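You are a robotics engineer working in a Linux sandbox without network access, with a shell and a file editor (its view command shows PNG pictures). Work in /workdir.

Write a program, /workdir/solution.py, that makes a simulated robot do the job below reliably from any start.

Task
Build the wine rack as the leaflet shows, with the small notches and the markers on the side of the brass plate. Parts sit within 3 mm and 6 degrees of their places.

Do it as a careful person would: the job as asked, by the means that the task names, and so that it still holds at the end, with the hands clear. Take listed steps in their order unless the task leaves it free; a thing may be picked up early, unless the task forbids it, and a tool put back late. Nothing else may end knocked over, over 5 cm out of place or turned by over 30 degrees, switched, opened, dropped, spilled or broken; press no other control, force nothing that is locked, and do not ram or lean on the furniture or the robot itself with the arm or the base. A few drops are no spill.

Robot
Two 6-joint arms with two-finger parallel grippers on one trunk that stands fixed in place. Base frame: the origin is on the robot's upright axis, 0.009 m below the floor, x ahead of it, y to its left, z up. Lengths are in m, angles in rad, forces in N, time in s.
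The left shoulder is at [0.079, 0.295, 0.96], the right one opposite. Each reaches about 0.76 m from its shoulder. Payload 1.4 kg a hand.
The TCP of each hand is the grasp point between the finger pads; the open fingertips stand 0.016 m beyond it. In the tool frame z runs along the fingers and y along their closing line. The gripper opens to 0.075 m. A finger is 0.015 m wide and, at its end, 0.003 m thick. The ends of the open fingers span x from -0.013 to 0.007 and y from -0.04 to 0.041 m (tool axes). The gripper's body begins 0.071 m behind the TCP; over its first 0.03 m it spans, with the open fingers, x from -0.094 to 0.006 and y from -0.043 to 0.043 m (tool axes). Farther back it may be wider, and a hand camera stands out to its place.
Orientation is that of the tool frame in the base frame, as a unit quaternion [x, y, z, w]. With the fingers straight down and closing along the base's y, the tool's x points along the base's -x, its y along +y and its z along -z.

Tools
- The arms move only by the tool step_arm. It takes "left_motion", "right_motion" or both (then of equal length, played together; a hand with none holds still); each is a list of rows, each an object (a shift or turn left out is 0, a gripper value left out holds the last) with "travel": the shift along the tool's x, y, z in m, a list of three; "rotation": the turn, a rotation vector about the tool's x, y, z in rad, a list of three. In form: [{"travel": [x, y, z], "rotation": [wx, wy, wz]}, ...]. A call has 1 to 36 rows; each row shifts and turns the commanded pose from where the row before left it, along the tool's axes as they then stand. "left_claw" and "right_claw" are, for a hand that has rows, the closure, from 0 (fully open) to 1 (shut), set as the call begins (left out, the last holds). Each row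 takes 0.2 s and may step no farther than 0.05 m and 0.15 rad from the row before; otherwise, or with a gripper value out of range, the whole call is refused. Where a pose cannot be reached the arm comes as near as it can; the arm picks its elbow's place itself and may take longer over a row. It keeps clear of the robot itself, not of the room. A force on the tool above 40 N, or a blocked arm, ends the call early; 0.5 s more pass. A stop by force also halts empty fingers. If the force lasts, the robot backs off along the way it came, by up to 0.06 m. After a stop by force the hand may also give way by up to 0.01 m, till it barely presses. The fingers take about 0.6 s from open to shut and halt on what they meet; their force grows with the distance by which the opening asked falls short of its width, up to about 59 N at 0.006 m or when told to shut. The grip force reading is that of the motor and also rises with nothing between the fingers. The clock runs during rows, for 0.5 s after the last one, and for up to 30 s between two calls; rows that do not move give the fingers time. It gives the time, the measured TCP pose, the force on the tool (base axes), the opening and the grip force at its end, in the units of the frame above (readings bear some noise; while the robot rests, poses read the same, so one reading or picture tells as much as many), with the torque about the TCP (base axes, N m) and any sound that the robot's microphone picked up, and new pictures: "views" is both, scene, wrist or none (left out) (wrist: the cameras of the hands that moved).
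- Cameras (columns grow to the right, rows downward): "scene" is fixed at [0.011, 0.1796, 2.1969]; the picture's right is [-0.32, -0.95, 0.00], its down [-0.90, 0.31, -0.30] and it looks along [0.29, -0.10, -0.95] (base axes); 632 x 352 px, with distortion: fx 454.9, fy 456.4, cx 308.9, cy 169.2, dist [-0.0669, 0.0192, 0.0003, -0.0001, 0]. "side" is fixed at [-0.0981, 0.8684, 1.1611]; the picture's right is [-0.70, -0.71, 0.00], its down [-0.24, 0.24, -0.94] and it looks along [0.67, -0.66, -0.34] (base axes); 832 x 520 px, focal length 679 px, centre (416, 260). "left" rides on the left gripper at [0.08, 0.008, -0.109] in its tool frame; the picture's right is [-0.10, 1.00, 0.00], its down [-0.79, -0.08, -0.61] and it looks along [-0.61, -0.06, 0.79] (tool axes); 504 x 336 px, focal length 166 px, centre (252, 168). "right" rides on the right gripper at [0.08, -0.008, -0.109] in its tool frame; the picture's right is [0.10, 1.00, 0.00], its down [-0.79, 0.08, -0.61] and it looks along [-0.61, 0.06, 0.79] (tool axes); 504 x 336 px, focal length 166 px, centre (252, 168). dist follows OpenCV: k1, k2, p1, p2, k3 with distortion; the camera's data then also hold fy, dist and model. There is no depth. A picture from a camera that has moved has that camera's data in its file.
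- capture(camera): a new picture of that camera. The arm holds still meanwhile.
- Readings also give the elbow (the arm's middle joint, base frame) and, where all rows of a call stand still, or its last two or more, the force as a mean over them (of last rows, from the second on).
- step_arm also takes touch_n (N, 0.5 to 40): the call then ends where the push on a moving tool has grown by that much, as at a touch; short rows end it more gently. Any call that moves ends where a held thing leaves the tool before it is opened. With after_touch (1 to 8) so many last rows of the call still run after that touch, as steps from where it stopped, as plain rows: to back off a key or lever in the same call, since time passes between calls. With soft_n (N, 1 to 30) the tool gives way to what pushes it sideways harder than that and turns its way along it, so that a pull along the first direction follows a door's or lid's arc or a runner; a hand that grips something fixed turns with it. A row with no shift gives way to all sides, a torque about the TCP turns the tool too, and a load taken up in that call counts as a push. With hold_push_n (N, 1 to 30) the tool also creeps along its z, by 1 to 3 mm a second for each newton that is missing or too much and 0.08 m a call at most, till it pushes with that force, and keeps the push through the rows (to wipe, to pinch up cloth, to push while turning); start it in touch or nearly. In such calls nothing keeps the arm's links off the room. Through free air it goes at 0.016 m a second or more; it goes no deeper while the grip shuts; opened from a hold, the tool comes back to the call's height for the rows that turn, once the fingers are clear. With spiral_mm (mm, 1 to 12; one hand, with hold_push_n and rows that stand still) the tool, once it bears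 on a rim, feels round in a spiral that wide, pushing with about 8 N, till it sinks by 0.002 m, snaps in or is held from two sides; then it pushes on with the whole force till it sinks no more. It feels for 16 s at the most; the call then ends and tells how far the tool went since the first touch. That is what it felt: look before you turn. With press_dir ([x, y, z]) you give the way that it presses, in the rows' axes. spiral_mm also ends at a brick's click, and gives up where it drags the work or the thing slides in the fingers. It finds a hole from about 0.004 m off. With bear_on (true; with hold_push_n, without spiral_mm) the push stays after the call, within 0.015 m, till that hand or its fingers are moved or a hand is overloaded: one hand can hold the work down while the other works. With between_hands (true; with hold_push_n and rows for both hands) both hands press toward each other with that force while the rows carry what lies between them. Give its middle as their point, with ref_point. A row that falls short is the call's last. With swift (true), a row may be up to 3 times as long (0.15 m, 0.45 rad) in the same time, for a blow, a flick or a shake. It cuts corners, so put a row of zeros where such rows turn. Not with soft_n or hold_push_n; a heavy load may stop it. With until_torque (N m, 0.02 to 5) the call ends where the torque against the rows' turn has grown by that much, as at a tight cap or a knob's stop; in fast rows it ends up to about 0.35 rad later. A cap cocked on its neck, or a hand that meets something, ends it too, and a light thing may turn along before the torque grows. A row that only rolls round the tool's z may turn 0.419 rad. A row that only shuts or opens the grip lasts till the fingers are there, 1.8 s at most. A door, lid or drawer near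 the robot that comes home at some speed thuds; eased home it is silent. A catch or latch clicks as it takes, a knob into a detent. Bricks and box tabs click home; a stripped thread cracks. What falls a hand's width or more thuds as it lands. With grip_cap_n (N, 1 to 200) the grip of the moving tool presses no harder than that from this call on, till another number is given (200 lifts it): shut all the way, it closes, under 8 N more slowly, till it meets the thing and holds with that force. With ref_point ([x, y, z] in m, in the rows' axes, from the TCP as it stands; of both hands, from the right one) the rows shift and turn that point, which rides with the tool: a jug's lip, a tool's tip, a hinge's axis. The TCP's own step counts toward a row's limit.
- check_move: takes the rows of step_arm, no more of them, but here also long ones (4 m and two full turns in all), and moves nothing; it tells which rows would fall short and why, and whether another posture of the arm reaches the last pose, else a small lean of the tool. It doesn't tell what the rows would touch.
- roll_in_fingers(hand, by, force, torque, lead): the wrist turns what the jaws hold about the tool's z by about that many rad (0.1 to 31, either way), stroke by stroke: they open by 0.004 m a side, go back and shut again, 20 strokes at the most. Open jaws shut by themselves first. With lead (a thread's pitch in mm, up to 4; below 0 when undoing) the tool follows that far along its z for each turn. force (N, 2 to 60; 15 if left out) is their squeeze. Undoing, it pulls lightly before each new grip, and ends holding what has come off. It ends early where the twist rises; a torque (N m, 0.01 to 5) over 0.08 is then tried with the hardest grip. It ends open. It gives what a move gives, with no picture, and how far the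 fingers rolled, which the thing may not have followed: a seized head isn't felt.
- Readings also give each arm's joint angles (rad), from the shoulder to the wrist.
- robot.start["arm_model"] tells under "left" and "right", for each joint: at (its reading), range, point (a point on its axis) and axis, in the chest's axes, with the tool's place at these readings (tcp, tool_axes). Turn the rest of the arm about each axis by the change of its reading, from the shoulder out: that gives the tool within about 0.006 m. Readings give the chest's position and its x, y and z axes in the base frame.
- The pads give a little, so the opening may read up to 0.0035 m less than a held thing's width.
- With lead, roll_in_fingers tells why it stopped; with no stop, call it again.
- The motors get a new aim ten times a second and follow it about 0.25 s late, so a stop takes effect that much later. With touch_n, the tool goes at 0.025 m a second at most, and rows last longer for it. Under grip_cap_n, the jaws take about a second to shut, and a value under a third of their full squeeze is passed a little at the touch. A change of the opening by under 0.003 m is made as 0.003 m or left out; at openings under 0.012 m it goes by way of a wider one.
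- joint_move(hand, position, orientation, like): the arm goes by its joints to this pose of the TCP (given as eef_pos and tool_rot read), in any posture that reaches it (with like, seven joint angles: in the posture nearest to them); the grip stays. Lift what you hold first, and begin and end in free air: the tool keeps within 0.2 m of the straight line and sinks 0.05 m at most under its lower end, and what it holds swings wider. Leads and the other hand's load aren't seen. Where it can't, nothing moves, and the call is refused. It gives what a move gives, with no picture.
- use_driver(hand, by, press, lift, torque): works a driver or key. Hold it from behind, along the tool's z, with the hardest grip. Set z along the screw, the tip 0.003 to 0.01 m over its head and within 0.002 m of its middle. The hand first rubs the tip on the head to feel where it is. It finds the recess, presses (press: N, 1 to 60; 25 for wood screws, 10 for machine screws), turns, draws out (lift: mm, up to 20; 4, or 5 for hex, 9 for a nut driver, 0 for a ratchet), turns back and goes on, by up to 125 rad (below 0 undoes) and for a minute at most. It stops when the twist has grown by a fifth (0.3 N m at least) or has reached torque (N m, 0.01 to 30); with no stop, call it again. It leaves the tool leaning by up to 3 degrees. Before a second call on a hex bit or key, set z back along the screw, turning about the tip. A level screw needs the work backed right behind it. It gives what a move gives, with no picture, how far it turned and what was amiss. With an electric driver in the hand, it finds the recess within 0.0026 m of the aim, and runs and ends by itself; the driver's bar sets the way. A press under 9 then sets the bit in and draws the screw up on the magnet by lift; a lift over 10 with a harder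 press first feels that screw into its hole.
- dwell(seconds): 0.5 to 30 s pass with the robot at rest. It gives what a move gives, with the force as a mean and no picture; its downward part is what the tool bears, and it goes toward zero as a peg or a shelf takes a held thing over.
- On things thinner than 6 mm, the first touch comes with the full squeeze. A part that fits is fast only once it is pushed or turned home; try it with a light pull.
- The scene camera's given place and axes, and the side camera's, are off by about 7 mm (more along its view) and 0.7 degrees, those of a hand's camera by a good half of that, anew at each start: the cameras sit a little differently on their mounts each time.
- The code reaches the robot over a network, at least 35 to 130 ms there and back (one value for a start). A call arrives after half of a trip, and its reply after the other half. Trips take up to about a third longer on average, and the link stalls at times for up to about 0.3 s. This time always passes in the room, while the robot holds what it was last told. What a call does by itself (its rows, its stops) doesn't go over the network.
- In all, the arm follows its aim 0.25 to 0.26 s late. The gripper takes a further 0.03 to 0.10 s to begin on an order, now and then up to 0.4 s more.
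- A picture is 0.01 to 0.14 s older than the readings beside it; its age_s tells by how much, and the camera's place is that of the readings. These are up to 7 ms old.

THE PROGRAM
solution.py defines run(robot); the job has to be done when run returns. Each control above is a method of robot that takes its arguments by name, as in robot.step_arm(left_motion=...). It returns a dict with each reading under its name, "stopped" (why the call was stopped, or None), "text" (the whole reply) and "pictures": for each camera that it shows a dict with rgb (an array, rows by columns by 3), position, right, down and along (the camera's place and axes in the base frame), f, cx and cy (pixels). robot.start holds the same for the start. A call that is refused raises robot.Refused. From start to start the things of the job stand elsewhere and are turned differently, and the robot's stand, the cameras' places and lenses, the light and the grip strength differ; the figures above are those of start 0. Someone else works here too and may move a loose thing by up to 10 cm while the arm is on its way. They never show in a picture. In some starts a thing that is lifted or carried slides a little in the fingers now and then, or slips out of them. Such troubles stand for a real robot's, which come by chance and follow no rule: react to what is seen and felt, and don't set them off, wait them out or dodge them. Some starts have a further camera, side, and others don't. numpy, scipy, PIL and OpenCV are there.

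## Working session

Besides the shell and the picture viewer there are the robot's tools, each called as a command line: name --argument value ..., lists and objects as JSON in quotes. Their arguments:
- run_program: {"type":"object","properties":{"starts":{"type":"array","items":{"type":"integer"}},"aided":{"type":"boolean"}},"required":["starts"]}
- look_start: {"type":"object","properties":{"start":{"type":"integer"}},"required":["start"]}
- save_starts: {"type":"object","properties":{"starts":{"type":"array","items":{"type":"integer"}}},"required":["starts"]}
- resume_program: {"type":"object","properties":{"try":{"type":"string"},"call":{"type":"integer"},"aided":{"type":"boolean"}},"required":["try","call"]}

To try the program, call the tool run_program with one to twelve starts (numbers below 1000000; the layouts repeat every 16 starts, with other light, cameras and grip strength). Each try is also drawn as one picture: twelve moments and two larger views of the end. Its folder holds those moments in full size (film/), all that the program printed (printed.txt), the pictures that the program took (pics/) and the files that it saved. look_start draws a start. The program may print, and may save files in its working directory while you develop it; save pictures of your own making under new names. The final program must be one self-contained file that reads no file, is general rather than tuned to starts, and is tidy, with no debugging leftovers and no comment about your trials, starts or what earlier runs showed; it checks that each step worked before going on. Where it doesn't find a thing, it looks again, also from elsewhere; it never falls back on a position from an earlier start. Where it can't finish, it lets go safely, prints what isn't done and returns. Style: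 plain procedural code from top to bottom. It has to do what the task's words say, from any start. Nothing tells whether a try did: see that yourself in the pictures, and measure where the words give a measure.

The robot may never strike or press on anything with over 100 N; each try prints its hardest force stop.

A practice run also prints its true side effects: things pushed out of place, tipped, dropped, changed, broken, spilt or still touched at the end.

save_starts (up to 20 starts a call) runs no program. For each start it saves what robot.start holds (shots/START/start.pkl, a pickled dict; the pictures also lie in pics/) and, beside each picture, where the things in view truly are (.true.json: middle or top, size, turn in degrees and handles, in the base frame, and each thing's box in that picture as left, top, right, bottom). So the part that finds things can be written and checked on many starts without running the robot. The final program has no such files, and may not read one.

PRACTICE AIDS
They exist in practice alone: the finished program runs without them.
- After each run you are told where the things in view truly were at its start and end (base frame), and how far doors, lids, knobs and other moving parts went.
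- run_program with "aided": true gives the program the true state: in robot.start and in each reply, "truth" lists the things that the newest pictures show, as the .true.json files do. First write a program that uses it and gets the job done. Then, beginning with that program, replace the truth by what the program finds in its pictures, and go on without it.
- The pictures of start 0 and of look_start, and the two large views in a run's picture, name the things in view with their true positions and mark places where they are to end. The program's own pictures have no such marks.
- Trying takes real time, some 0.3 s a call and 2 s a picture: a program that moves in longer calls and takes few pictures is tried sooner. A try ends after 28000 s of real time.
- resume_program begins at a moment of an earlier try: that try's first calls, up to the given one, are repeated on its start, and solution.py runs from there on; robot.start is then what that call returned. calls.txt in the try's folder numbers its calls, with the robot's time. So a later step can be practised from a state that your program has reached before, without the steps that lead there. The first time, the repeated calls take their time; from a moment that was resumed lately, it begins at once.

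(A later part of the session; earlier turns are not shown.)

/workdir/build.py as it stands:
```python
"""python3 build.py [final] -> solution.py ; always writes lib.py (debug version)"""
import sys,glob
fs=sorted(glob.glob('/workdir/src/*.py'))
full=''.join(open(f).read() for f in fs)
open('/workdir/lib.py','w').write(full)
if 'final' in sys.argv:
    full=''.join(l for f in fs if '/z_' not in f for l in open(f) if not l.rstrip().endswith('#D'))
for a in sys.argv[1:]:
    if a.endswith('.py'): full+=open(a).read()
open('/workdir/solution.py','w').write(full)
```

```bash
cd /workdir && cat src/e_find.py; cat t_dry.py; cat st.py; cat t_end.py
```

```text
# ---------------------------------------------------------------- finding things

def map_table(views):
    """Finds the rectangle of the table top."""
    xs, ys = np.arange(.05, 1.2, .01), np.arange(-.95, .95, .01)
    spots = lattice(xs, ys, (table_height(),))
    votes = 0
    for view in up_to_date(views):
        index = pixel_index(view, project(view, spots))
        votes = votes + (view.colours[TABLE][index] - .5) * ~view.hidden[index] * (1 if view.camera.parent else 3)
    mask = cv2.morphologyEx((votes > 0).reshape(len(xs), -1).astype(np.uint8), cv2.MORPH_OPEN, np.ones((3, 3), np.uint8))
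    labels = cv2.connectedComponents(cv2.dilate(mask, np.ones((5, 5), np.uint8)))[1].ravel() * mask.ravel()
    top = spots[labels == np.bincount(labels[labels > 0]).argmax(), :2]
    middle, size, angle = cv2.minAreaRect(top.astype(np.float32))
    world.table.edge = inv(where(world.table)) @ pose([*middle, 0], np.radians(angle) * Z), np.array(size) / 2


def table_margin(points):
    frame, half = where(world.table) @ world.table.edge[0], world.table.edge[1]
    return (half - abs((points - frame[:3, 3]) @ frame[:3, :2])).min(-1)


def table_spots(spacing, margin):
    spots = lattice(np.arange(.1, 1.1, spacing), np.arange(-.9, .9, spacing), (table_height(),))
    return spots[table_margin(spots) > margin]


def up_to_date(views):
    """Earlier views keep their place against the table when the estimate of the table shifts."""
    for view in views:
        view.frame = where(world.table) @ view.from_table
    return views


def resting_poses(thing, fallen):
    """The ways a thing can lie on the table, with its middle over the origin."""
    turns = [pose()]
    if fallen and thing.kind not in ('base', 'leaflet'):
        turns.append(turn(0, np.pi / 2))
    if fallen and thing.kind in MARKERS:
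        turns += [turn(0, np.pi), turn(1, np.pi / 2)]
    corners = lattice(*zip(thing.shape.low, thing.shape.high))
    return [pose(-np.r_[carry(way, corners).mean(0)[:2], carry(way, corners)[:, 2].min()]) @ way for way in turns]


def unexplained(view, colour):
    """For each pixel, how much it speaks for a thing of that colour that has not been found yet."""
    mask = view.hidden.astype(np.uint8)
    for thing in found_things():
        points = carry(where(thing), thing.shape.edges[:, :3])
        points = points[(points - view.frame[:3, 3]) @ view.frame[:3, 2] > .015]
        if len(points) and thing.shape.colour == colour:
            cv2.fillConvexPoly(mask, cv2.convexHull(np.round(project(view, points)).astype(np.int32)), 1)
    gain = (1.2 * view.colours[colour] - view.colours[TABLE] - .2) * (mask == 0)
    return gain, np.where(mask, .3 * ~view.hidden, 1)


def evidence(views, maps, points):
    total, count = 0, .3
    for view, (gain, weight) in zip(views, maps):
        index = pixel_index(view, project(view, points))
        total, count = total + gain[index], count + weight[index]
    return total / count


def best_cover(shape, rest, seeds, views, maps):
    """The pose near some seed points at which the shape's colour fills it and ends around it."""
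    ring = np.clip(1.3 * turn(2, np.arange(16) * np.pi / 8)[:, :3, 0], -1, 1)
    ring *= carry(rest, shape.edges[:, :3]).max(0) + .014
    swing = .9 if shape.colour == PAPER else np.pi
    guesses = np.c_[seeds[world.random.integers(len(seeds), size=3000)], world.random.uniform(-swing, swing, 3000)]
    for step in np.array([3, 2, 1.5, 1, .5, .3]) * (.004 + .04 * shape.high[1]):
        frames = pose(guesses[:, :3], guesses[:, 3:] * Z)
        inside = carry(frames @ rest, shape.inside)
        merits = np.where(table_margin(inside) > 0, evidence(views, maps, inside), -1).mean(1)
        merits -= .7 * np.maximum(evidence(views, maps, carry(frames, ring)) + .1, 0).mean(1)
        leaders = guesses[np.argsort(-merits)[:20]]
        scatter = world.random.normal(size=(400, 4)) * step * [1, 1, 0, .5 / norm(shape.high)]
        guesses = np.vstack([leaders, np.repeat(leaders, 20, 0) + scatter])
    return merits.max(), frames[merits.argmax()]


def detect(thing, views, fallen=False):
    """Seeks a thing all over the table by its colour, and accepts it where its edges show too."""
    maps = [unexplained(view, thing.shape.colour) for view in up_to_date(views)]
    spots = table_spots(.005 + .04 * thing.shape.high[1], .004)
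    for attempt in range(5):
        trials = []
        for rest in resting_poses(thing, fallen):
            hints = evidence(views, maps, spots + carry(rest, thing.shape.inside).mean(0))
            if hints.max() <= .15:
                continue
            merit, frame = best_cover(thing.shape, rest, spots[hints > max(.15, .3 * hints.max())], views, maps)
            quarters = (0, 1, 2, 3) if thing.kind in MARKERS else (0, 2)
            for quarter in quarters[:len(quarters) // 2 if rest[2, 2] > .9 else None] if merit > .1 else ():
                assume(thing, world.table, frame @ turn(2, quarter * np.pi / 2) @ rest, .5)
                polish(thing, views)
                trials.append((edge_support(thing, views), merit, where(thing)))
        thing.found = False
        if not trials:
            break
        support, merit, frame = max(trials, key=lambda trial: trial[0] + .3 * trial[1])
        debug('detect', thing.kind, support, merit, to_six(frame))  #D
        if support > .52 - .25 * merit:
            assume(thing, world.table, frame, .5)
            break
        spots = spots[norm(spots - carry(frame, thing.shape.middle) * [1, 1, 0] - table_height() * Z, axis=1) > .03]
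    return thing.found


def polish(thing, views):
    """Slides and turns a thing on the table till its edges fit all the views."""
    for tolerances in ((3, 2, 1.5), (1.2, 1, .8)):
        outlines = [outline(view, [thing]) for view in views]
        candidates = np.concatenate([edge_candidates(view, lines) for view, lines in zip(views, outlines)], 1)
        pivot, motion = pose(where(thing)[:3, 3]), np.zeros(6)
        slopes = np.vstack([lines.slopes for lines in outlines]) @ adjoint(pivot) * [1, 1, 0, 0, 0, 1]
        for tolerance in tolerances:
            offsets, trust = nearest_edges(candidates, slopes @ motion, tolerance)
            weighted = slopes.T * trust * np.concatenate([lines.weights for lines in outlines])
            motion = np.linalg.solve(weighted @ slopes + np.diag(np.repeat([1e4, 10], 3)), weighted @ offsets)
        thing.local = inv(where(world.table)) @ pivot @ from_six(motion) @ inv(pivot) @ where(thing)


def edge_support(thing, views):
    """The share of a thing's edges that the views show where they should be."""
    support, total = 0, 2
    for view in up_to_date(views):
        lines = outline(view, [thing])
        weights = lines.weights * (.3 + .7 * lines.rim)
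        support, total = support + edge_presence(view, lines) @ weights, total + weights.sum()
    return support / total


def sort_rails(views):
    """The three rails that fit small notches best are the neck rails."""
    rails, leanings = [part for part in world.parts if part.kind in RAILS], []
    for rail in rails:
        supports = []
        for kind in RAILS:
            rail.shape = world.shapes[kind]
            supports.append(edge_support(rail, views) if rail.found else 0)
        leanings.append(supports[1] - supports[0])
    debug('rails', np.sort(leanings))  #D
    for rank, index in enumerate(np.argsort(leanings)):
        rails[index].kind = list(RAILS)[rank // 3]
        rails[index].shape = world.shapes[rails[index].kind]


def plate_spots(side):
    """Points where the brass plate would be on one long edge of the base."""
    return carry(where(world.base), lattice(np.linspace(-.028, .028, 15), (side * .1,), (.007, .011, .015)))


def visible_pixels(view, points, normal):
    """How many pixels a square centimetre of surface at each point fills."""
    rays = points - view.frame[:3, 3]
    clear = (cast(found_things(), view.frame[:3, 3], rays)[0] > .999) & ~view.hidden[pixel_index(view, project(view, points))]
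    return clear * 1e-4 * view.focal ** 2 * np.maximum(-rays @ normal, 0) / norm(rays, axis=1) ** 3


def brass_votes(view):
    """Pixels that speak for the plate being on the base's -y side, less those that speak for +y."""
    votes = 0
    for side in (-1, 1):
        spots = plate_spots(side)
        tint = tints(view.image)[pixel_index(view, project(view, spots))] - view.camera.table_tint
        brassy = np.clip((-.08 - tint[:, 0] - tint[:, 1]) / .15, -1, 1)
        votes -= side * 8 * (brassy * visible_pixels(view, spots, side * where(world.base)[:3, 1])).mean()
    return votes


def study(shots):
    """Works out from the readings and views of a look round where the things are and how the arms err."""
    views = [view for reply, view in shots]
    balance_colours(views)

    def go_through():
        for reply, view in shots:
            take_readings(reply)
            observe(view)

    def expected_outline(reply, view):
        take_readings(reply)
        view.hidden = hidden_by_robot(view)
        return sum(outline(view, [thing]).weights.sum() ** .5 for thing in found_things())

    def detect_all(views):
        forget_certainty()
        map_table(views)
        for thing in world.things:
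            thing.found = False
        for thing in world.things:
            if not detect(thing, views) and thing.kind in RAILS:
                thing.shape = world.shapes[next(kind for kind in RAILS if kind != thing.kind)]
                detect(thing, views)

    for thing in world.things:
        thing.found = False
    take_readings(shots[0][0])
    observe(views[0])
    detect_all(views[:1])
    shots = shots[:1] + sorted(shots[1:], key=lambda shot: -expected_outline(*shot))
    go_through()
    sort_rails(views)
    go_through()
    detect_all(views)
    sort_rails(views)
    go_through()
    sort_rails(views)
"""kinematic dry run"""
from t_site import *
import lib
G=Bag(min=1,moves=0)
def fstep(arms,paths,**o):
    for a,p in zip(arms,paths):
        T=chain(a.shoulder,np.vstack([a.command,p]))[6];s=to_six(inv(T[:-1])@T[1:])
        a.command=a.angles=p[-1]
        if a.name+'_claw' in o:
            a.opening=(1-o[a.name+'_claw'])*.075
            if a.opening==0: a.opening=G.width
    return True
def flook(name):
    for t in world.things: t.amiss=False;t.match=1
rf=lib.reach_for
def freach(arm,thing,grip,width): G.width=width;return rf(arm,thing,grip,width)
lib.step=fstep;lib.look=flook;lib.reach_for=freach;lib.press=lambda a,t,f:lib.ease(a,t);lib.nod_down=lambda m,h:True;lib.debug_start=lambda r:r
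pr=lib.plan_raking
def frake(part):
    G.plan=pr(part);return G.plan
def fseek(t):
    assume(t,world.table,pose(.88*G.plan[2][:3,3])@where(t),.3);t.misses=0;return True
lib.plan_raking=frake;lib.seek=fseek
DBG.files=False;DBG.resumed=True
if __name__=='__main__':
  for s in map(int,sys.argv[1:]):
    prep(s);DBG.lines=[];DBG.turns=60;t=time.time()
    for a in world.arms: a.angles=a.command=command_for(a,posture(a,*PARKED))
    world.site,world.placed=choose_site(),False
    try: lib.run(None)
    except Exception: debug('EXC',traceback.format_exc()[-400:])
    open(f'v/dry{s}.txt','w').write('\n'.join(DBG.lines));c=lambda w:sum(w in l for l in DBG.lines)
    print(s,f'{time.time()-t:.0f}s','vacant',len(vacant_slots()),{w:c(w) for w in('MOVE',' table ','SLIDE','RAKE','  route','NO ROUTE',"FAILED",'EXC')},flush=True)
    debug_dump(f'v/end{s}.pkl')
import os;os.environ['OMP_NUM_THREADS']=os.environ['OPENBLAS_NUM_THREADS']='1'
import sys,glob,time
import lib
from lib import *
from mont import mont
def state(run,n):
    vars(world).clear();vars(world).update(pickle.load(open(glob.glob(f'runs/{run}/state{n:04d}.pkl')[0],'rb')))
def shot(run,n):
    w,cam,im,f,c=pickle.load(open(glob.glob(f'runs/{run}/look{n:04d}.pkl')[0],'rb'));vars(world).clear();vars(world).update(w);im=im.astype(np.float32)
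    return Bag(camera=cam,frame=where(cam),image=im,light=(im/100)**2.2,focal=f,centre=c,size=np.array(im.shape[1::-1]),colours=None)
def calls(run):
    f=open(glob.glob(f'runs/{run}/calls.pkl')[0],'rb');C={}
    while 1:
        try:c=pickle.load(f);C[c[0]]=c
        except EOFError:return C
from t_dry import *
ims=[]
for s in map(int,sys.argv[1:]):
    vars(world).update(pickle.load(open(f'v/end{s}.pkl','rb')));ims.append(top())
    sl=[x for x in vacant_slots() if x.step==vacant_slots()[0].step];slot=max(sl,key=lambda slot:(world.site@slot.local)[0,3])
    for p in loose_parts():
        if p.kind==slot.kind:
            st=holds_at(p,where(p)[None],obstacles(p))[0];fr=holds_at(p,where(p)[None],blocks_of([]))[0];g=holds_at(p,slot_frames([slot],world.site),obstacles(p),True)[0]
            print(s,tag(p),where(p)[:3,3],np.degrees(heading(where(p))).round(),'start',st.min(2),'free',fr.min(2),'goal',g.min(2))
mont(ims,'v/a.png',3,.9)
```

```bash
cd /workdir && echo '{"turns":100}' > cfg.json && python3 build.py && tail -5 solution.py && df -h . | tail -1 && du -sh runs
```

```text
def debug_after(view):
    cv2.imwrite(f'look{DBG.n:04d}.jpg', drawn(view), [cv2.IMWRITE_JPEG_QUALITY, 88])
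    for a in world.arms:
        p = held_by(a)
        if p: debug('   held', tag(p), f's{p.shown:.0f} m{p.match:.2f} t{p.tinted:.2f}', np.round(1000 * p.local[:3, 3], 1), np.round(p.local[:3, 2], 3))
/dev/vda        252G  5.5G   76G   7% /
737M	runs
```

run_program --starts '[16,17,18,21,23,24]' --aided true

```text
start 16: the program ran to its end; ended at 2330 s after 1102 calls; force stops 1, the hardest at 40 N; side effects: wr tie0 is still touched; picture: runs/017_start16/film.png
truly, at the start (base frame, m): wine rack base middle [0.563, 0.139, 0.748], turned -81.0 degrees; bottle rail middle [0.493, 0.308, 0.757], turned 9.0 degrees; neck rail middle [0.577, -0.042, 0.757], turned 6.0 degrees; red wine marker middle [0.33, 0.141, 0.745], turned -107.0 degrees; rack post middle [0.374, 0.216, 0.766], turned -124.0 degrees; rack post middle [0.275, 0.529, 0.766], turned 115.0 degrees; rack post middle [0.344, 0.552, 0.766], turned -137.0 degrees; rack post middle [0.301, 0.462, 0.766], turned 34.0 degrees; bottle rail middle [0.443, 0.347, 0.757], turned 10.0 degrees; neck rail middle [0.584, -0.105, 0.757], turned 4.0 degrees; green wine marker middle [0.401, 0.146, 0.745], turned -153.0 degrees; rack post middle [0.375, -0.069, 0.766], turned -14.0 degrees; rack post middle [0.521, -0.278, 0.766], turned -45.0 degrees; rack post middle [0.382, -0.213, 0.766], turned 139.0 degrees; rack post middle [0.692, -0.238, 0.766], turned -66.0 degrees; bottle rail middle [0.462, 0.429, 0.757], turned 24.0 degrees
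truly, at the end (base frame, m): wine rack base middle [0.402, 0.114, 0.748], turned -86.0 degrees; bottle rail middle [0.482, 0.121, 0.975], turned -86.0 degrees; neck rail middle [0.322, 0.109, 0.975], turned 94.0 degrees; red wine marker middle [0.322, 0.112, 0.781], turned -86.0 degrees; rack post middle [0.49, 0.013, 0.926], turned 129.0 degrees; rack post middle [0.33, 0.001, 0.828], turned -38.0 degrees; rack post middle [0.474, 0.228, 0.828], turned 152.0 degrees; rack post middle [0.314, 0.216, 0.828], turned -6.0 degrees; bottle rail middle [0.482, 0.121, 0.877], turned -86.0 degrees; neck rail middle [0.322, 0.109, 0.877], turned 94.0 degrees; green wine marker middle [0.322, 0.115, 0.879], turned 94.0 degrees; rack post middle [0.474, 0.228, 0.926], turned 28.0 degrees; rack post middle [0.33, 0.001, 0.926], turned -66.0 degrees; rack post middle [0.49, 0.013, 0.828], turned 98.0 degrees; rack post middle [0.315, 0.217, 0.926], turned 2.0 degrees; bottle rail middle [0.482, 0.12, 0.779], turned -86.0 degrees
cfg {'turns': 100} /workdir/runs/017_start16 2
Not mounted: top bar

start 17: the program ran to its end; ended at 4920 s after 2274 calls; force stops 1, the hardest at 40 N; side effects: none; picture: runs/017_start17/film.png
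truly, at the start (base frame, m): wine rack base middle [0.582, 0.066, 0.754], turned -76.0 degrees; bottle rail middle [0.471, 0.229, 0.763], turned -166.0 degrees; neck rail middle [0.582, -0.142, 0.763], turned 5.0 degrees; red wine marker middle [0.397, -0.179, 0.751], turned 97.0 degrees; rack post middle [0.256, 0.404, 0.772], turned 91.0 degrees; rack post middle [0.322, 0.427, 0.772], turned 180.0 degrees; rack post middle [0.445, 0.01, 0.772], turned -123.0 degrees; rack post middle [0.4, -0.037, 0.772], turned 161.0 degrees; bottle rail middle [0.51, 0.3, 0.763], turned 3.0 degrees; neck rail middle [0.584, -0.22, 0.763], turned 10.0 degrees; green wine marker middle [0.34, -0.038, 0.751], turned 44.0 degrees; rack post middle [0.443, -0.086, 0.772], turned 60.0 degrees; rack post middle [0.418, -0.393, 0.772], turned 137.0 degrees; rack post middle [0.519, -0.362, 0.772], turned 175.0 degrees; rack post middle [0.38, -0.245, 0.772], turned 37.0 degrees; bottle rail middle [0.493, 0.359, 0.763], turned 9.0 degrees
truly, at the end (base frame, m): wine rack base middle [0.413, 0.019, 0.754], turned -80.0 degrees; bottle rail middle [0.491, 0.034, 0.785], turned 100.0 degrees; neck rail middle [0.334, 0.005, 0.785], turned 100.0 degrees; red wine marker middle [0.335, 0.001, 0.787], turned 100.0 degrees; rack post middle [0.471, 0.14, 0.932], turned -20.0 degrees; rack post middle [0.472, 0.14, 0.834], turned 77.0 degrees; rack post middle [0.314, 0.111, 0.834], turned -123.0 degrees; rack post middle [0.511, -0.072, 0.932], turned -178.0 degrees; bottle rail middle [0.491, 0.034, 0.883], turned -79.0 degrees; neck rail middle [0.334, 0.005, 0.883], turned 100.0 degrees; green wine marker middle [0.335, -0.001, 0.885], turned 100.0 degrees; rack post middle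 [0.353, -0.102, 0.932], turned 126.0 degrees; rack post middle [0.511, -0.073, 0.834], turned 163.0 degrees; rack post middle [0.315, 0.111, 0.932], turned -146.0 degrees; rack post middle [0.353, -0.102, 0.834], turned 76.0 degrees; bottle rail middle [0.493, 0.359, 0.763], turned 9.0 degrees
cfg {'turns': 100} /workdir/runs/017_start17 2
Not mounted: neck rail, bottle rail, blue marker, top bar, top bar

start 18: the program ran to its end; ended at 2615 s after 1103 calls; force stops 0; side effects: none; picture: runs/017_start18/film.png
truly, at the start (base frame, m): wine rack base middle [0.583, 0.103, 0.759], turned -89.0 degrees; bottle rail middle [0.585, 0.306, 0.768], turned -2.0 degrees; neck rail middle [0.667, -0.116, 0.768], turned -2.0 degrees; red wine marker middle [0.378, 0.177, 0.755], turned 90.0 degrees; rack post middle [0.399, 0.097, 0.777], turned -96.0 degrees; rack post middle [0.448, 0.555, 0.777], turned -73.0 degrees; rack post middle [0.367, 0.46, 0.777], turned 20.0 degrees; rack post middle [0.44, 0.166, 0.777], turned -175.0 degrees; bottle rail middle [0.47, 0.364, 0.768], turned 3.0 degrees; neck rail middle [0.594, -0.17, 0.768], turned -1.0 degrees; green wine marker middle [0.417, 0.283, 0.755], turned 72.0 degrees; rack post middle [0.432, -0.073, 0.777], turned 123.0 degrees; rack post middle [0.663, -0.393, 0.777], turned 56.0 degrees; rack post middle [0.378, -0.36, 0.777], turned 173.0 degrees; rack post middle [0.428, -0.144, 0.777], turned -109.0 degrees; bottle rail middle [0.616, 0.421, 0.768], turned 4.0 degrees
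truly, at the end (base frame, m): wine rack base middle [0.432, 0.062, 0.759], turned -92.0 degrees; bottle rail middle [0.512, 0.06, 0.79], turned -92.0 degrees; neck rail middle [0.351, 0.065, 0.986], turned 88.0 degrees; red wine marker middle [0.352, 0.074, 0.791], turned 89.0 degrees; rack post middle [0.349, -0.043, 0.839], turned -115.0 degrees; rack post middle [0.515, 0.168, 0.937], turned -127.0 degrees; rack post middle [0.354, 0.173, 0.839], turned -26.0 degrees; rack post middle [0.515, 0.168, 0.839], turned 141.0 degrees; bottle rail middle [0.512, 0.06, 0.888], turned -92.0 degrees; neck rail middle [0.352, 0.065, 0.888], turned 88.0 degrees; green wine marker middle [0.352, 0.065, 0.889], turned -92.0 degrees; rack post middle [0.509, -0.048, 0.839], turned 95.0 degrees; rack post middle [0.349, -0.043, 0.937], turned 121.0 degrees; rack post middle [0.354, 0.173, 0.937], turned -162.0 degrees; rack post middle [0.509, -0.048, 0.937], turned -80.0 degrees; bottle rail middle [0.511, 0.06, 0.986], turned -92.0 degrees
cfg {'turns': 100} /workdir/runs/017_start18 2
The rack is built.

start 21: the program ran to its end; ended at 3177 s after 1434 calls; force stops 0; side effects: none; picture: runs/017_start21/film.png
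truly, at the start (base frame, m): wine rack base middle [0.477, -0.022, 0.748], turned -98.0 degrees; bottle rail middle [0.495, 0.174, 0.757], turned -10.0 degrees; neck rail middle [0.428, -0.205, 0.757], turned -6.0 degrees; red wine marker middle [0.335, 0.342, 0.745], turned 116.0 degrees; rack post middle [0.291, -0.102, 0.766], turned 179.0 degrees; rack post middle [0.478, 0.408, 0.766], turned 141.0 degrees; rack post middle [0.414, 0.365, 0.766], turned 129.0 degrees; rack post middle [0.292, 0.261, 0.766], turned 94.0 degrees; bottle rail middle [0.617, 0.209, 0.757], turned 168.0 degrees; neck rail middle [0.418, -0.275, 0.757], turned -6.0 degrees; green wine marker middle [0.296, 0.045, 0.745], turned -82.0 degrees; rack post middle [0.23, -0.111, 0.766], turned -20.0 degrees; rack post middle [0.349, 0.092, 0.766], turned -172.0 degrees; rack post middle [0.419, -0.376, 0.766], turned 15.0 degrees; rack post middle [0.202, -0.331, 0.766], turned 151.0 degrees; bottle rail middle [0.581, 0.298, 0.757], turned -18.0 degrees
truly, at the end (base frame, m): wine rack base middle [0.41, -0.013, 0.748], turned -80.0 degrees; bottle rail middle [0.489, 0.002, 0.779], turned -80.0 degrees; neck rail middle [0.331, -0.027, 0.779], turned 100.0 degrees; red wine marker middle [0.33, -0.02, 0.781], turned 100.0 degrees; rack post middle [0.508, -0.105, 0.828], turned -133.0 degrees; rack post middle [0.312, 0.08, 0.828], turned 93.0 degrees; rack post middle [0.47, 0.108, 0.926], turned 114.0 degrees; rack post middle [0.508, -0.105, 0.926], turned 54.0 degrees; bottle rail middle [0.489, 0.002, 0.877], turned 100.0 degrees; neck rail middle [0.331, -0.027, 0.877], turned 100.0 degrees; green wine marker middle [0.33, -0.02, 0.879], turned -80.0 degrees; rack post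 middle [0.312, 0.08, 0.926], turned -44.0 degrees; rack post middle [0.47, 0.108, 0.828], turned 146.0 degrees; rack post middle [0.35, -0.133, 0.828], turned 176.0 degrees; rack post middle [0.35, -0.133, 0.926], turned 105.0 degrees; bottle rail middle [0.488, 0.002, 0.975], turned -80.0 degrees
cfg {'turns': 100} /workdir/runs/017_start21 2
The rack is built.

start 23: the program ran to its end; ended at 2359 s after 959 calls; force stops 0; side effects: none; picture: runs/017_start23/film.png
truly, at the start (base frame, m): wine rack base middle [0.603, 0.078, 0.761], turned -84.0 degrees; bottle rail middle [0.677, 0.309, 0.77], turned 2.0 degrees; neck rail middle [0.608, -0.098, 0.77], turned -4.0 degrees; red wine marker middle [0.402, 0.097, 0.758], turned -156.0 degrees; rack post middle [0.422, 0.164, 0.779], turned 149.0 degrees; rack post middle [0.432, 0.033, 0.779], turned -35.0 degrees; rack post middle [0.491, 0.28, 0.779], turned -63.0 degrees; rack post middle [0.676, 0.427, 0.779], turned 31.0 degrees; bottle rail middle [0.518, 0.355, 0.77], turned 0.0 degrees; neck rail middle [0.564, -0.184, 0.77], turned -8.0 degrees; green wine marker middle [0.357, 0.257, 0.758], turned 22.0 degrees; rack post middle [0.4, -0.153, 0.779], turned -66.0 degrees; rack post middle [0.404, -0.066, 0.779], turned -4.0 degrees; rack post middle [0.458, 0.096, 0.779], turned 116.0 degrees; rack post middle [0.414, -0.369, 0.779], turned 4.0 degrees; bottle rail middle [0.546, 0.606, 0.77], turned 173.0 degrees
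truly, at the end (base frame, m): wine rack base middle [0.434, 0.094, 0.761], turned -86.0 degrees; bottle rail middle [0.513, 0.1, 0.988], turned -86.0 degrees; neck rail middle [0.354, 0.089, 0.89], turned 94.0 degrees; red wine marker middle [0.354, 0.092, 0.794], turned 94.0 degrees; rack post middle [0.346, 0.197, 0.841], turned 38.0 degrees; rack post middle [0.362, -0.019, 0.841], turned 78.0 degrees; rack post middle [0.506, 0.208, 0.939], turned -1.0 degrees; rack post middle [0.362, -0.019, 0.939], turned -24.0 degrees; bottle rail middle [0.514, 0.1, 0.792], turned -86.0 degrees; neck rail middle [0.354, 0.089, 0.988], turned 94.0 degrees; green wine marker middle [0.354, 0.092, 0.892], turned -86.0 degrees; rack post middle [0.521, -0.008, 0.939], turned -20.0 degrees; rack post middle [0.346, 0.197, 0.939], turned 23.0 degrees; rack post middle [0.506, 0.208, 0.841], turned 148.0 degrees; rack post middle [0.521, -0.008, 0.841], turned 4.0 degrees; bottle rail middle [0.513, 0.1, 0.89], turned 94.0 degrees
cfg {'turns': 100} /workdir/runs/017_start23 2
The rack is built.

start 24: the program ran to its end; ended at 1779 s after 781 calls; force stops 0; side effects: none; picture: runs/017_start24/film.png
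truly, at the start (base frame, m): wine rack base middle [0.452, -0.089, 0.761], turned -95.0 degrees; bottle rail middle [0.443, 0.083, 0.77], turned -9.0 degrees; neck rail middle [0.445, -0.28, 0.77], turned -8.0 degrees; red wine marker middle [0.279, 0.022, 0.757], turned -22.0 degrees; rack post middle [0.357, 0.364, 0.779], turned -149.0 degrees; rack post middle [0.395, 0.41, 0.779], turned 123.0 degrees; rack post middle [0.242, 0.266, 0.779], turned 21.0 degrees; rack post middle [0.313, 0.309, 0.779], turned -70.0 degrees; bottle rail middle [0.496, 0.14, 0.77], turned -17.0 degrees; neck rail middle [0.372, -0.352, 0.77], turned -1.0 degrees; green wine marker middle [0.27, -0.045, 0.757], turned 35.0 degrees; rack post middle [0.284, -0.218, 0.779], turned -97.0 degrees; rack post middle [0.209, -0.26, 0.779], turned -79.0 degrees; rack post middle [0.233, -0.179, 0.779], turned -109.0 degrees; rack post middle [0.234, -0.57, 0.779], turned -24.0 degrees; bottle rail middle [0.462, 0.206, 0.77], turned -9.0 degrees
truly, at the end (base frame, m): wine rack base middle [0.388, -0.056, 0.761], turned -69.0 degrees; bottle rail middle [0.463, -0.028, 0.792], turned -69.0 degrees; neck rail middle [0.313, -0.084, 0.89], turned 111.0 degrees; red wine marker middle [0.311, -0.077, 0.793], turned -69.0 degrees; rack post middle [0.275, 0.017, 0.841], turned 109.0 degrees; rack post middle [0.425, 0.073, 0.841], turned 129.0 degrees; rack post middle [0.501, -0.129, 0.939], turned -47.0 degrees; rack post middle [0.425, 0.073, 0.939], turned -60.0 degrees; bottle rail middle [0.463, -0.028, 0.89], turned -69.0 degrees; neck rail middle [0.313, -0.084, 0.792], turned 111.0 degrees; green wine marker middle [0.311, -0.081, 0.891], turned -69.0 degrees; rack post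 middle [0.35, -0.185, 0.939], turned -106.0 degrees; rack post middle [0.275, 0.017, 0.939], turned -125.0 degrees; rack post middle [0.351, -0.185, 0.841], turned 116.0 degrees; rack post middle [0.501, -0.129, 0.841], turned 23.0 degrees; bottle rail middle [0.463, -0.028, 0.988], turned -70.0 degrees
cfg {'turns': 100} /workdir/runs/017_start24 2
The rack is built.
```

View /workdir/runs/017_start24/film.png

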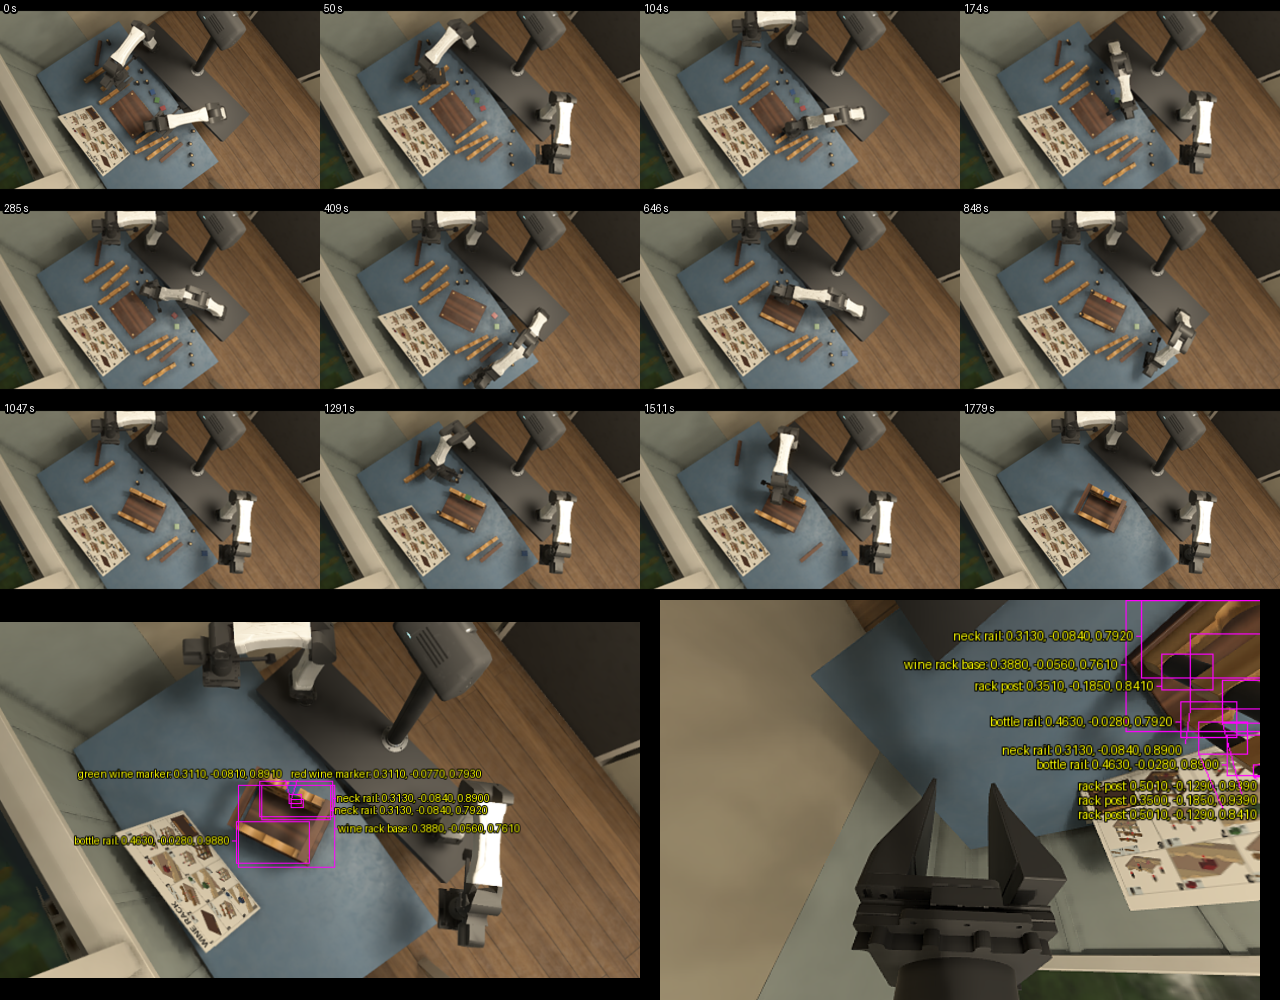

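```bash
cd /workdir; cat > ev.sh <<'E'
# ev.sh run_start : main events
grep -E "MOVE|MOUNTED|BLOCKED|FAILED|STOPPED|ASTRAY|DROPPED|SEEK|SOUGHT|ASIDE|RAKE|SLIDE|NO ROUTE|SOUND|EXC" runs/$1/log.txt | cut -c1-${2:-130}
E
cat > cnt.sh <<'E'
for d in runs/$1_start*; do echo -n "$d "; for w in MOVE " table " MOUNTED BLOCKED FAILED STOPPED ASTRAY DROPPED SEEK ASIDE RAKE SLIDE "NO ROUTE" SOUND doubt; do c=$(grep -c "$w" $d/log.txt); [ $c -gt 0 ] && echo -n "$w:$c "; done; echo; done
E
sh cnt.sh 017; sh ev.sh 017_start16
```

```text
runs/017_start16 MOVE:30  table :8 MOUNTED:18 FAILED:5 STOPPED:2 ASTRAY:1 ASIDE:68 SLIDE:1 doubt:30 
runs/017_start17 MOVE:97  table :83 MOUNTED:14 FAILED:2 STOPPED:2 DROPPED:1 SEEK:1 SLIDE:1 doubt:19 
runs/017_start18 MOVE:33  table :8 MOUNTED:19 FAILED:6 STOPPED:1 ASTRAY:1 ASIDE:6 SLIDE:1 doubt:34 
runs/017_start21 MOVE:49  table :12 MOUNTED:19 BLOCKED:5 FAILED:24 STOPPED:9 ASTRAY:4 SEEK:7 ASIDE:13 RAKE:3 SLIDE:1 doubt:138 
runs/017_start23 MOVE:31  table :10 MOUNTED:19 BLOCKED:3 FAILED:2 STOPPED:1 SEEK:2 SLIDE:1 doubt:28 
runs/017_start24 MOVE:23  table :4 MOUNTED:19 SLIDE:1 doubt:32 
[36] MOVE bott5 left table 6.922 [0.39  0.62  0.729]
[59] MOVE neck3 right table 5.608 [ 0.64  -0.32   0.729]
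[87] MOVE post14 left table 4.436 [0.27  0.4   0.728]
[109] MOVE red18 left table 5.105 [0.38  0.51  0.729]
[131] MOVE gree19 left table 5.221 [0.26  0.6   0.728]
[152] MOVE blue20 right table 5.552 [ 0.38  -0.13   0.729]
[178] SLIDE [(0, 12, 22), (2, 12, 29)]
[210] MOVE bott6 left slot 1.199 [0.477 0.125 0.752]
[244] MOUNTED bott6 [-0.3 -0.2  0.  -0.7 -0.6 -0.3] 0.9134
[244] MOVE neck2 right slot 1.31 [0.317 0.111 0.752]
[277] MOUNTED neck2 [ 0.7  0.2  0.4  2.8 -0.7 -2.1] 0.8296
[277] MOVE red18 left slot 0.9967 [0.317 0.111 0.766]
[308] MOUNTED red18 [ 3.4 -0.1  0.1 -1.9 -1.2  0.3] 0.6569
[308] MOVE post10 right slot 1.037 [0.485 0.017 0.792]
[338] MOUNTED post10 [ 0.4  0.5 -0.1 -1.7  0.3 -1.6] 0.891
[338] MOVE post16 left slot 0.8756 [0.468 0.233 0.792]
[371] MOUNTED post16 [-0.3  0.3  0.2 -2.2 -1.3 -0.1] 0.9009
[371] MOVE post17 left slot 0.8762 [0.326 0.004 0.792]
[403] MOUNTED post17 [ 0.3 -0.6  0.1  3.  -0.2 -1.2] 0.8067
[403] MOVE post11 left slot 0.7577 [0.308 0.22  0.792]
[433] MOUNTED post11 [ 0.2 -0.2  0.2  1.2 -2.5 -0.4] 0.8272
[433] MOVE bott7 left slot 0.8836 [0.477 0.125 0.85 ]
[466] MOUNTED bott7 [ 0.5 -0.   0.1 -4.4  2.9  0.9] 0.8544
[466] MOVE neck4 right slot 0.9722 [0.317 0.112 0.85 ]
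[497] MOUNTED neck4 [-0.2 -0.5  0.2  2.7 -0.9  0. ] 0.7726
[497] MOVE gree19 left slot 1.131 [0.317 0.112 0.864]
[527] FAILED gree19
[527] ASIDE gree19
[539] MOVE gree19 left slot 2.043 [0.317 0.112 0.864]
[567] MOUNTED gree19 [-4.3 -0.2  0.1  3.1  0.6  1.8] 0.633
[567] MOVE post14 left slot 1.213 [0.485 0.018 0.891]
[598] MOUNTED post14 [ 0.3 -0.1  0.2  1.5  2.   0.9] 0.8692
[598] MOVE post15 left slot 1.782 [0.468 0.232 0.89 ]
[628] MOUNTED post15 [-0.3 -0.   0.1 -3.8  0.  -3.7] 0.8632
[628] MOVE post13 right slot 1.086 [0.326 0.005 0.891]
[659] MOUNTED post13 [-0.5  0.3 -0.1  4.5 -0.2 -0.4] 0.8773
[659] MOVE post12 right slot 1.439 [0.308 0.22  0.891]
[688] MOUNTED post12 [ 0.1  0.   0.2 -0.4 -1.1 -2.6] 0.8737
[688] MOVE bott5 left slot 1.434 [0.477 0.125 0.949]
[702] STOPPED stopped in row 6 (left hand): the force on the tool passed its limit at 40 N (the readings are from after the stop);
[703] FAILED bott5
[703] MOVE bott5 left slot 2.048 [0.477 0.125 0.949]
[758] STOPPED None ['left hand out of reach, approached as far as the arm can: row 17 (row 17: joint 4 at its end (1 is at the sho
[760] MOUNTED bott5 [-0.1 -0.1  0.2  1.7 -3.2  1.1] 0.8894
[760] MOVE neck3 right slot 1.232 [0.317 0.112 0.949]
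[794] MOUNTED neck3 [-0.5 -0.2 -0.2  2.2 -3.8 -3.1] 0.8407
[794] MOVE blue20 right slot 1.607 [0.317 0.112 0.963]
[825] MOUNTED blue20 [-2.4  0.5  0.  -2.  -0.5  0.7] 0.9376
[825] MOVE top8 right slot 1.048 [0.406 0.011 0.989]
[862] MOUNTED top8 [ 0.6 -0.2  0.4 -0.7 -4.9  0.6] 0.8521
[862] MOVE top9 left table 5.021 [0.52  0.53  0.731]
[864] ASTRAY [ 0.012  0.055 -0.136  0.074  0.015 -0.012]
[864] FAILED top9
[864] MOVE top9 left table 5.268 [0.49  0.52  0.731]
[886] MOVE top9 left slot 1.09 [0.388 0.226 0.988]
[922] FAILED top9
[922] ASIDE top9
[934] MOVE top9 left slot 3.005 [0.388 0.226 0.988]
[969] FAILED top9
[969] ASIDE top9
[971] ASIDE top9
[973] ASIDE top9
[975] ASIDE top9
[977] ASIDE top9
[979] ASIDE top9
[981] ASIDE top9
[983] ASIDE top9
[985] ASIDE top9
[987] ASIDE top9
[989] ASIDE top9
[991] ASIDE top9
[993] ASIDE top9
[995] ASIDE top9
[997] ASIDE top9
[999] ASIDE top9
[1001] ASIDE top9
[1003] ASIDE top9
[1005] ASIDE top9
[1007] ASIDE top9
[1009] ASIDE top9
[1011] ASIDE top9
[1013] ASIDE top9
[1015] ASIDE top9
[1017] ASIDE top9
[1019] ASIDE top9
[1021] ASIDE top9
[1023] ASIDE top9
[1025] ASIDE top9
[1027] ASIDE top9
[1029] ASIDE top9
[1031] ASIDE top9
[1033] ASIDE top9
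[1035] ASIDE top9
[1037] ASIDE top9
[1039] ASIDE top9
[1041] ASIDE top9
[1043] ASIDE top9
[1045] ASIDE top9
[1047] ASIDE top9
[1049] ASIDE top9
[1051] ASIDE top9
[1053] ASIDE top9
[1055] ASIDE top9
[1057] ASIDE top9
[1059] ASIDE top9
[1061] ASIDE top9
[1063] ASIDE top9
[1065] ASIDE top9
[1067] ASIDE top9
[1069] ASIDE top9
[1071] ASIDE top9
[1073] ASIDE top9
[1075] ASIDE top9
[1077] ASIDE top9
[1079] ASIDE top9
[1081] ASIDE top9
[1083] ASIDE top9
[1085] ASIDE top9
[1087] ASIDE top9
[1089] ASIDE top9
[1091] ASIDE top9
[1093] ASIDE top9
[1095] ASIDE top9
[1097] ASIDE top9
[1099] ASIDE top9
```

```bash
cd /workdir && cat > ev.sh <<'E'
# ev.sh run_start : trouble events with the move before
grep -E "MOVE|BLOCKED|FAILED|STOPPED|ASTRAY|DROPPED|SEEK|SOUGHT|ASIDE|RAKE|NO ROUTE|SOUND|EXC" runs/$1/log.txt | cut -c1-${2:-150} | awk '/MOVE/{m=$0;next} {k=$2" "$3; if(k==last&&!m){next}; last=k; if(m)print m; m=""; print}'
E
cat > seg.sh <<'E'
# seg.sh run a b
awk -v a=$2 -v b=$3 '{n=substr($1,2)+0} n>=a&&n<=b' runs/$1/log.txt | grep -v "${4:-STATE}" | cut -c1-190
E
sh seg.sh 017_start16 510 539 settle; echo; sh seg.sh 017_start16 688 704; echo;  sh seg.sh 017_start16 838 866 settle; sh seg.sh 017_start16 896 925 settle;  sh seg.sh 017_start16 950 971 settle
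```

```text
[511]    held gree19 s18 m0.88 t0.66 [ 4.7 -0.1 20. ] [-0.275  0.001 -0.961]
[515]    held gree19 s18 m0.84 t0.50 [ 4.7 -0.1 20. ] [-0.276  0.002 -0.961]
[518]    held gree19 s18 m0.79 t0.37 [ 4.7 -0.1 20. ] [-0.277  0.002 -0.961]
[521] above [  1.2   0.9  30.9  17.9 -13.7  -2.3]
[522] nodded [-0.2 -0.3 22.5 -4.2  4.5 -2.1]
[523] pressed 3 [ -3.   -2.3  10.2 -12.2  15.2   1.1]
[526]   doubt 0 ['gree19 o-7 s18 m0.56 t0.08']
[526]   doubt 1 ['gree19 o7 s16 m0.32 t0.00']
[526]   doubt 2 ['gree19 o0 s0 m0.00 t0.00']
[526]    held gree19 s18 m0.55 t0.07 [ 4.7 -0.1 20. ] [-0.277  0.002 -0.961]
[527] FAILED gree19
[527] STATE real 1500s cpu 65s
[527] ASIDE gree19
[529]    held gree19 s18 m0.83 t0.43 [ 4.7 -0.1 20. ] [-0.276  0.002 -0.961]
[532]    held gree19 s18 m0.84 t0.63 [ 4.6 -0.1 20.1] [-0.275  0.002 -0.961]
[534] down -0.1074
[539] STATE real 1535s cpu 66s
[539] MOVE gree19 left slot 2.043 [0.317 0.112 0.864]

[688] MOUNTED post12 [ 0.1  0.   0.2 -0.4 -1.1 -2.6] 0.8737
[688] MOVE bott5 left slot 1.434 [0.477 0.125 0.949]
[694]    settle 3.5 [  5.   2.  12. -10.   3.  -7.] [-0. -1.  3. -1. -0.  1.]
[697]    settle 11.9 [  9. -37. -13.  26.   3.   2.] [ 2.  0.  9. -6.  1. -3.]
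[698]    settle 12.2 [  9. -37. -10.  17.   2.   4.] [  7. -20.   2.   8.   3.  -2.]
[699]    settle 12.1 [  8. -32. -18.  25.   4.   2.] [ 11. -34.  -2.  15.   4.  -1.]
[700]    settle 12.4 [  8. -37.  -7.   8.   4.   2.] [ 13. -35.  -6.  21.   5.  -0.]
[701]    settle 12.4 [  7. -32. -16.  18.   3.   2.] [ 15. -35.  -8.  23.   6.   0.]
[702] STOPPED stopped in row 6 (left hand): the force on the tool passed its limit at 40 N (the readings are from after the stop); the commanded pose is now the measured one []
[703] FAILED bott5
[703] MOVE bott5 left slot 2.048 [0.477 0.125 0.949]

[839]    held top8 s57 m0.85 t0.83 [ 6.3 -0.  15.6] [-0.532 -0.    -0.847]
[842]    held top8 s56 m0.90 t0.96 [ 6.3 -0.  15.6] [-0.531 -0.    -0.847]
[845]    held top8 s56 m0.89 t0.94 [ 6.2 -0.  15.6] [-0.531 -0.    -0.847]
[849] above [ -0.5   0.3  19.1   6.9 -11.8   2.4]
[850] nodded [ 0.7 -0.5 11.6 -6.   2.3  0.6]
[851] pressed 3 [ 1.5 -0.2  3.2 -6.1 -3.4  1.7]
[854]    held top8 s55 m0.83 t0.97 [ 6.2 -0.  15.3] [-0.543  0.    -0.84 ]
[854] pressed 6 [ 1.9  0.1  1.3 -6.2 -4.6 -3.9]
[857]   doubt 0 ['neck3 o-4 s19 m0.16 t0.56', 'blue20 o-4 s11 m0.23 t0.71']
[857]    held top8 s56 m0.85 t0.96 [ 6.2 -0.  15.2] [-0.542  0.001 -0.841]
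[857] pressed 10 [ 0.9 -0.4  1.5 -1.3 -0.6 -2.1]
[862] MOUNTED top8 [ 0.6 -0.2  0.4 -0.7 -4.9  0.6] 0.8521
[862] STATE real 2982s cpu 86s
[862] MOVE top9 left table 5.021 [0.52  0.53  0.731]
[864] ASTRAY [ 0.012  0.055 -0.136  0.074  0.015 -0.012]
[864] FAILED top9
[864] STATE real 2991s cpu 86s
[864] MOVE top9 left table 5.268 [0.49  0.52  0.731]
[897]    held top9 s70 m0.81 t0.93 [ 0.9  0.  18.5] [-0.411 -0.    -0.912]
[900]   doubt 0 ['top8 o16 s82 m0.52 t0.90']
[900]    held top9 s67 m0.82 t0.87 [ 1.  -0.  18.7] [-0.413  0.    -0.911]
[904]    held top9 s68 m0.82 t0.89 [ 1.1 -0.  18.7] [-0.415 -0.001 -0.91 ]
[907] above [ -1.7   0.9  19.7  -4.5 -18.7  -1.1]
[908] nodded [ 1.6  0.6  9.7 10.8  4.3 -0. ]
[909] pressed 3 [-0.2  1.2  2.2  3.4  6.9  1.3]
[912]   doubt 0 ['top8 o14 s72 m0.38 t0.95']
[912]    held top9 s68 m0.77 t0.91 [ 1.1 -0.  18.7] [-0.419 -0.    -0.908]
[912] pressed 6 [ 0.7 -0.3  1.8 -1.7 -5.3  2.3]
[915]    held top9 s68 m0.78 t0.88 [ 1.1 -0.  18.6] [-0.423  0.    -0.906]
[915] pressed 10 [ 0.9 -0.3  1.8 -0.6 -4.4  1.4]
[918]    held top9 s68 m0.79 t0.88 [ 1.2  0.  18.6] [-0.43  -0.    -0.903]
[918] pressed 15 [ 1.  -0.3  2.  -3.  -4.2  1.2]
[921]   doubt 0 ['neck3 o4 s15 m0.31 t0.74']
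[921]   doubt 1 ['neck3 o-0 s19 m0.31 t0.60']
[921]   doubt 2 ['neck3 o-0 s18 m0.28 t0.62']
[921]    held top9 s67 m0.78 t0.91 [ 1.2  0.  18.5] [-0.435  0.    -0.9  ]
[921] pressed 20 [ 0.5  0.2  2.3  1.7 -2.   2.5]
[922] FAILED top9
[922] STATE real 3297s cpu 91s
[922] ASIDE top9
[924]   doubt 0 ['top8 o14 s79 m0.61 t0.91', 'top9 o21 s66 m0.74 t0.91']
[924]   doubt 1 ['top9 o-2 s68 m0.65 t0.93']
[924]   doubt 2 ['top8 o5 s79 m0.56 t0.95', 'top9 o-0 s68 m0.65 t0.93']
[924]    held top9 s65 m0.62 t0.85 [ 1.2  0.  18.5] [-0.435  0.    -0.9  ]
[952]    held top9 s58 m0.75 t0.84 [ 1.2  0.1 16.4] [-0.266 -0.003 -0.964]
[954] above [ -1.2   0.3  19.2  -4.8 -17.8  -0.6]
[955] nodded [ 1.2  0.2  7.7  8.2 12.2 -0.1]
[956] pressed 3 [ 1.8  0.7  3.2  2.1 -5.7  2.2]
[959]    held top9 s55 m0.78 t0.87 [ 1.7  0.1 16.4] [-0.264 -0.003 -0.965]
[959] pressed 6 [  1.4   0.1   3.2   0.3 -12.8  -0.8]
[962]    held top9 s55 m0.82 t0.88 [ 2.   0.1 16.3] [-0.264 -0.004 -0.965]
[962] pressed 10 [  1.1   0.    3.    4.  -13.7  -0.5]
[965]    held top9 s54 m0.83 t0.89 [ 2.2  0.1 16.2] [-0.269 -0.003 -0.963]
[965] pressed 15 [  1.2  -0.1   3.2   3.  -15.6   1.3]
[968]    held top9 s54 m0.83 t0.89 [ 2.3  0.1 16.2] [-0.271 -0.003 -0.962]
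[968] pressed 20 [  1.2  -0.1   2.8   4.  -11.1   0.7]
[969] FAILED top9
[969] STATE real 3618s cpu 95s
[969] ASIDE top9
[971]    held top9 s53 m0.86 t0.94 [ 2.4  0.2 16.4] [-0.261 -0.003 -0.965]
[971] STATE real 3621s cpu 96s
[971] ASIDE top9
```

```bash
cd /workdir && cat mont.py; R=runs/017_start16; python3 mont.py v/a.png 2 .8 $R/look0900.jpg $R/look0912.jpg $R/look0968.jpg $R/look0526.jpg
```

```text
import sys,cv2,numpy as np,glob
def mont(files,out,cols=3,scale=1):
    ims=[]
    for f in files:
        im=cv2.imread(f) if isinstance(f,str) else f
        if scale!=1: im=cv2.resize(im,None,fx=scale,fy=scale,interpolation=cv2.INTER_CUBIC if scale>1 else cv2.INTER_AREA)
        if isinstance(f,str): cv2.putText(im,f.split('/')[-1][:-4],(3,14),0,0.5,(0,255,255),1)
        ims.append(im)
    h,w=ims[0].shape[:2]
    ims=[cv2.resize(i,(w,h)) for i in ims]
    while len(ims)%cols: ims.append(np.zeros_like(ims[0]))
    cv2.imwrite(out,np.vstack([np.hstack(ims[i:i+cols]) for i in range(0,len(ims),cols)]))
if __name__=='__main__': mont(sys.argv[4:],sys.argv[1],int(sys.argv[2]),float(sys.argv[3]))
```

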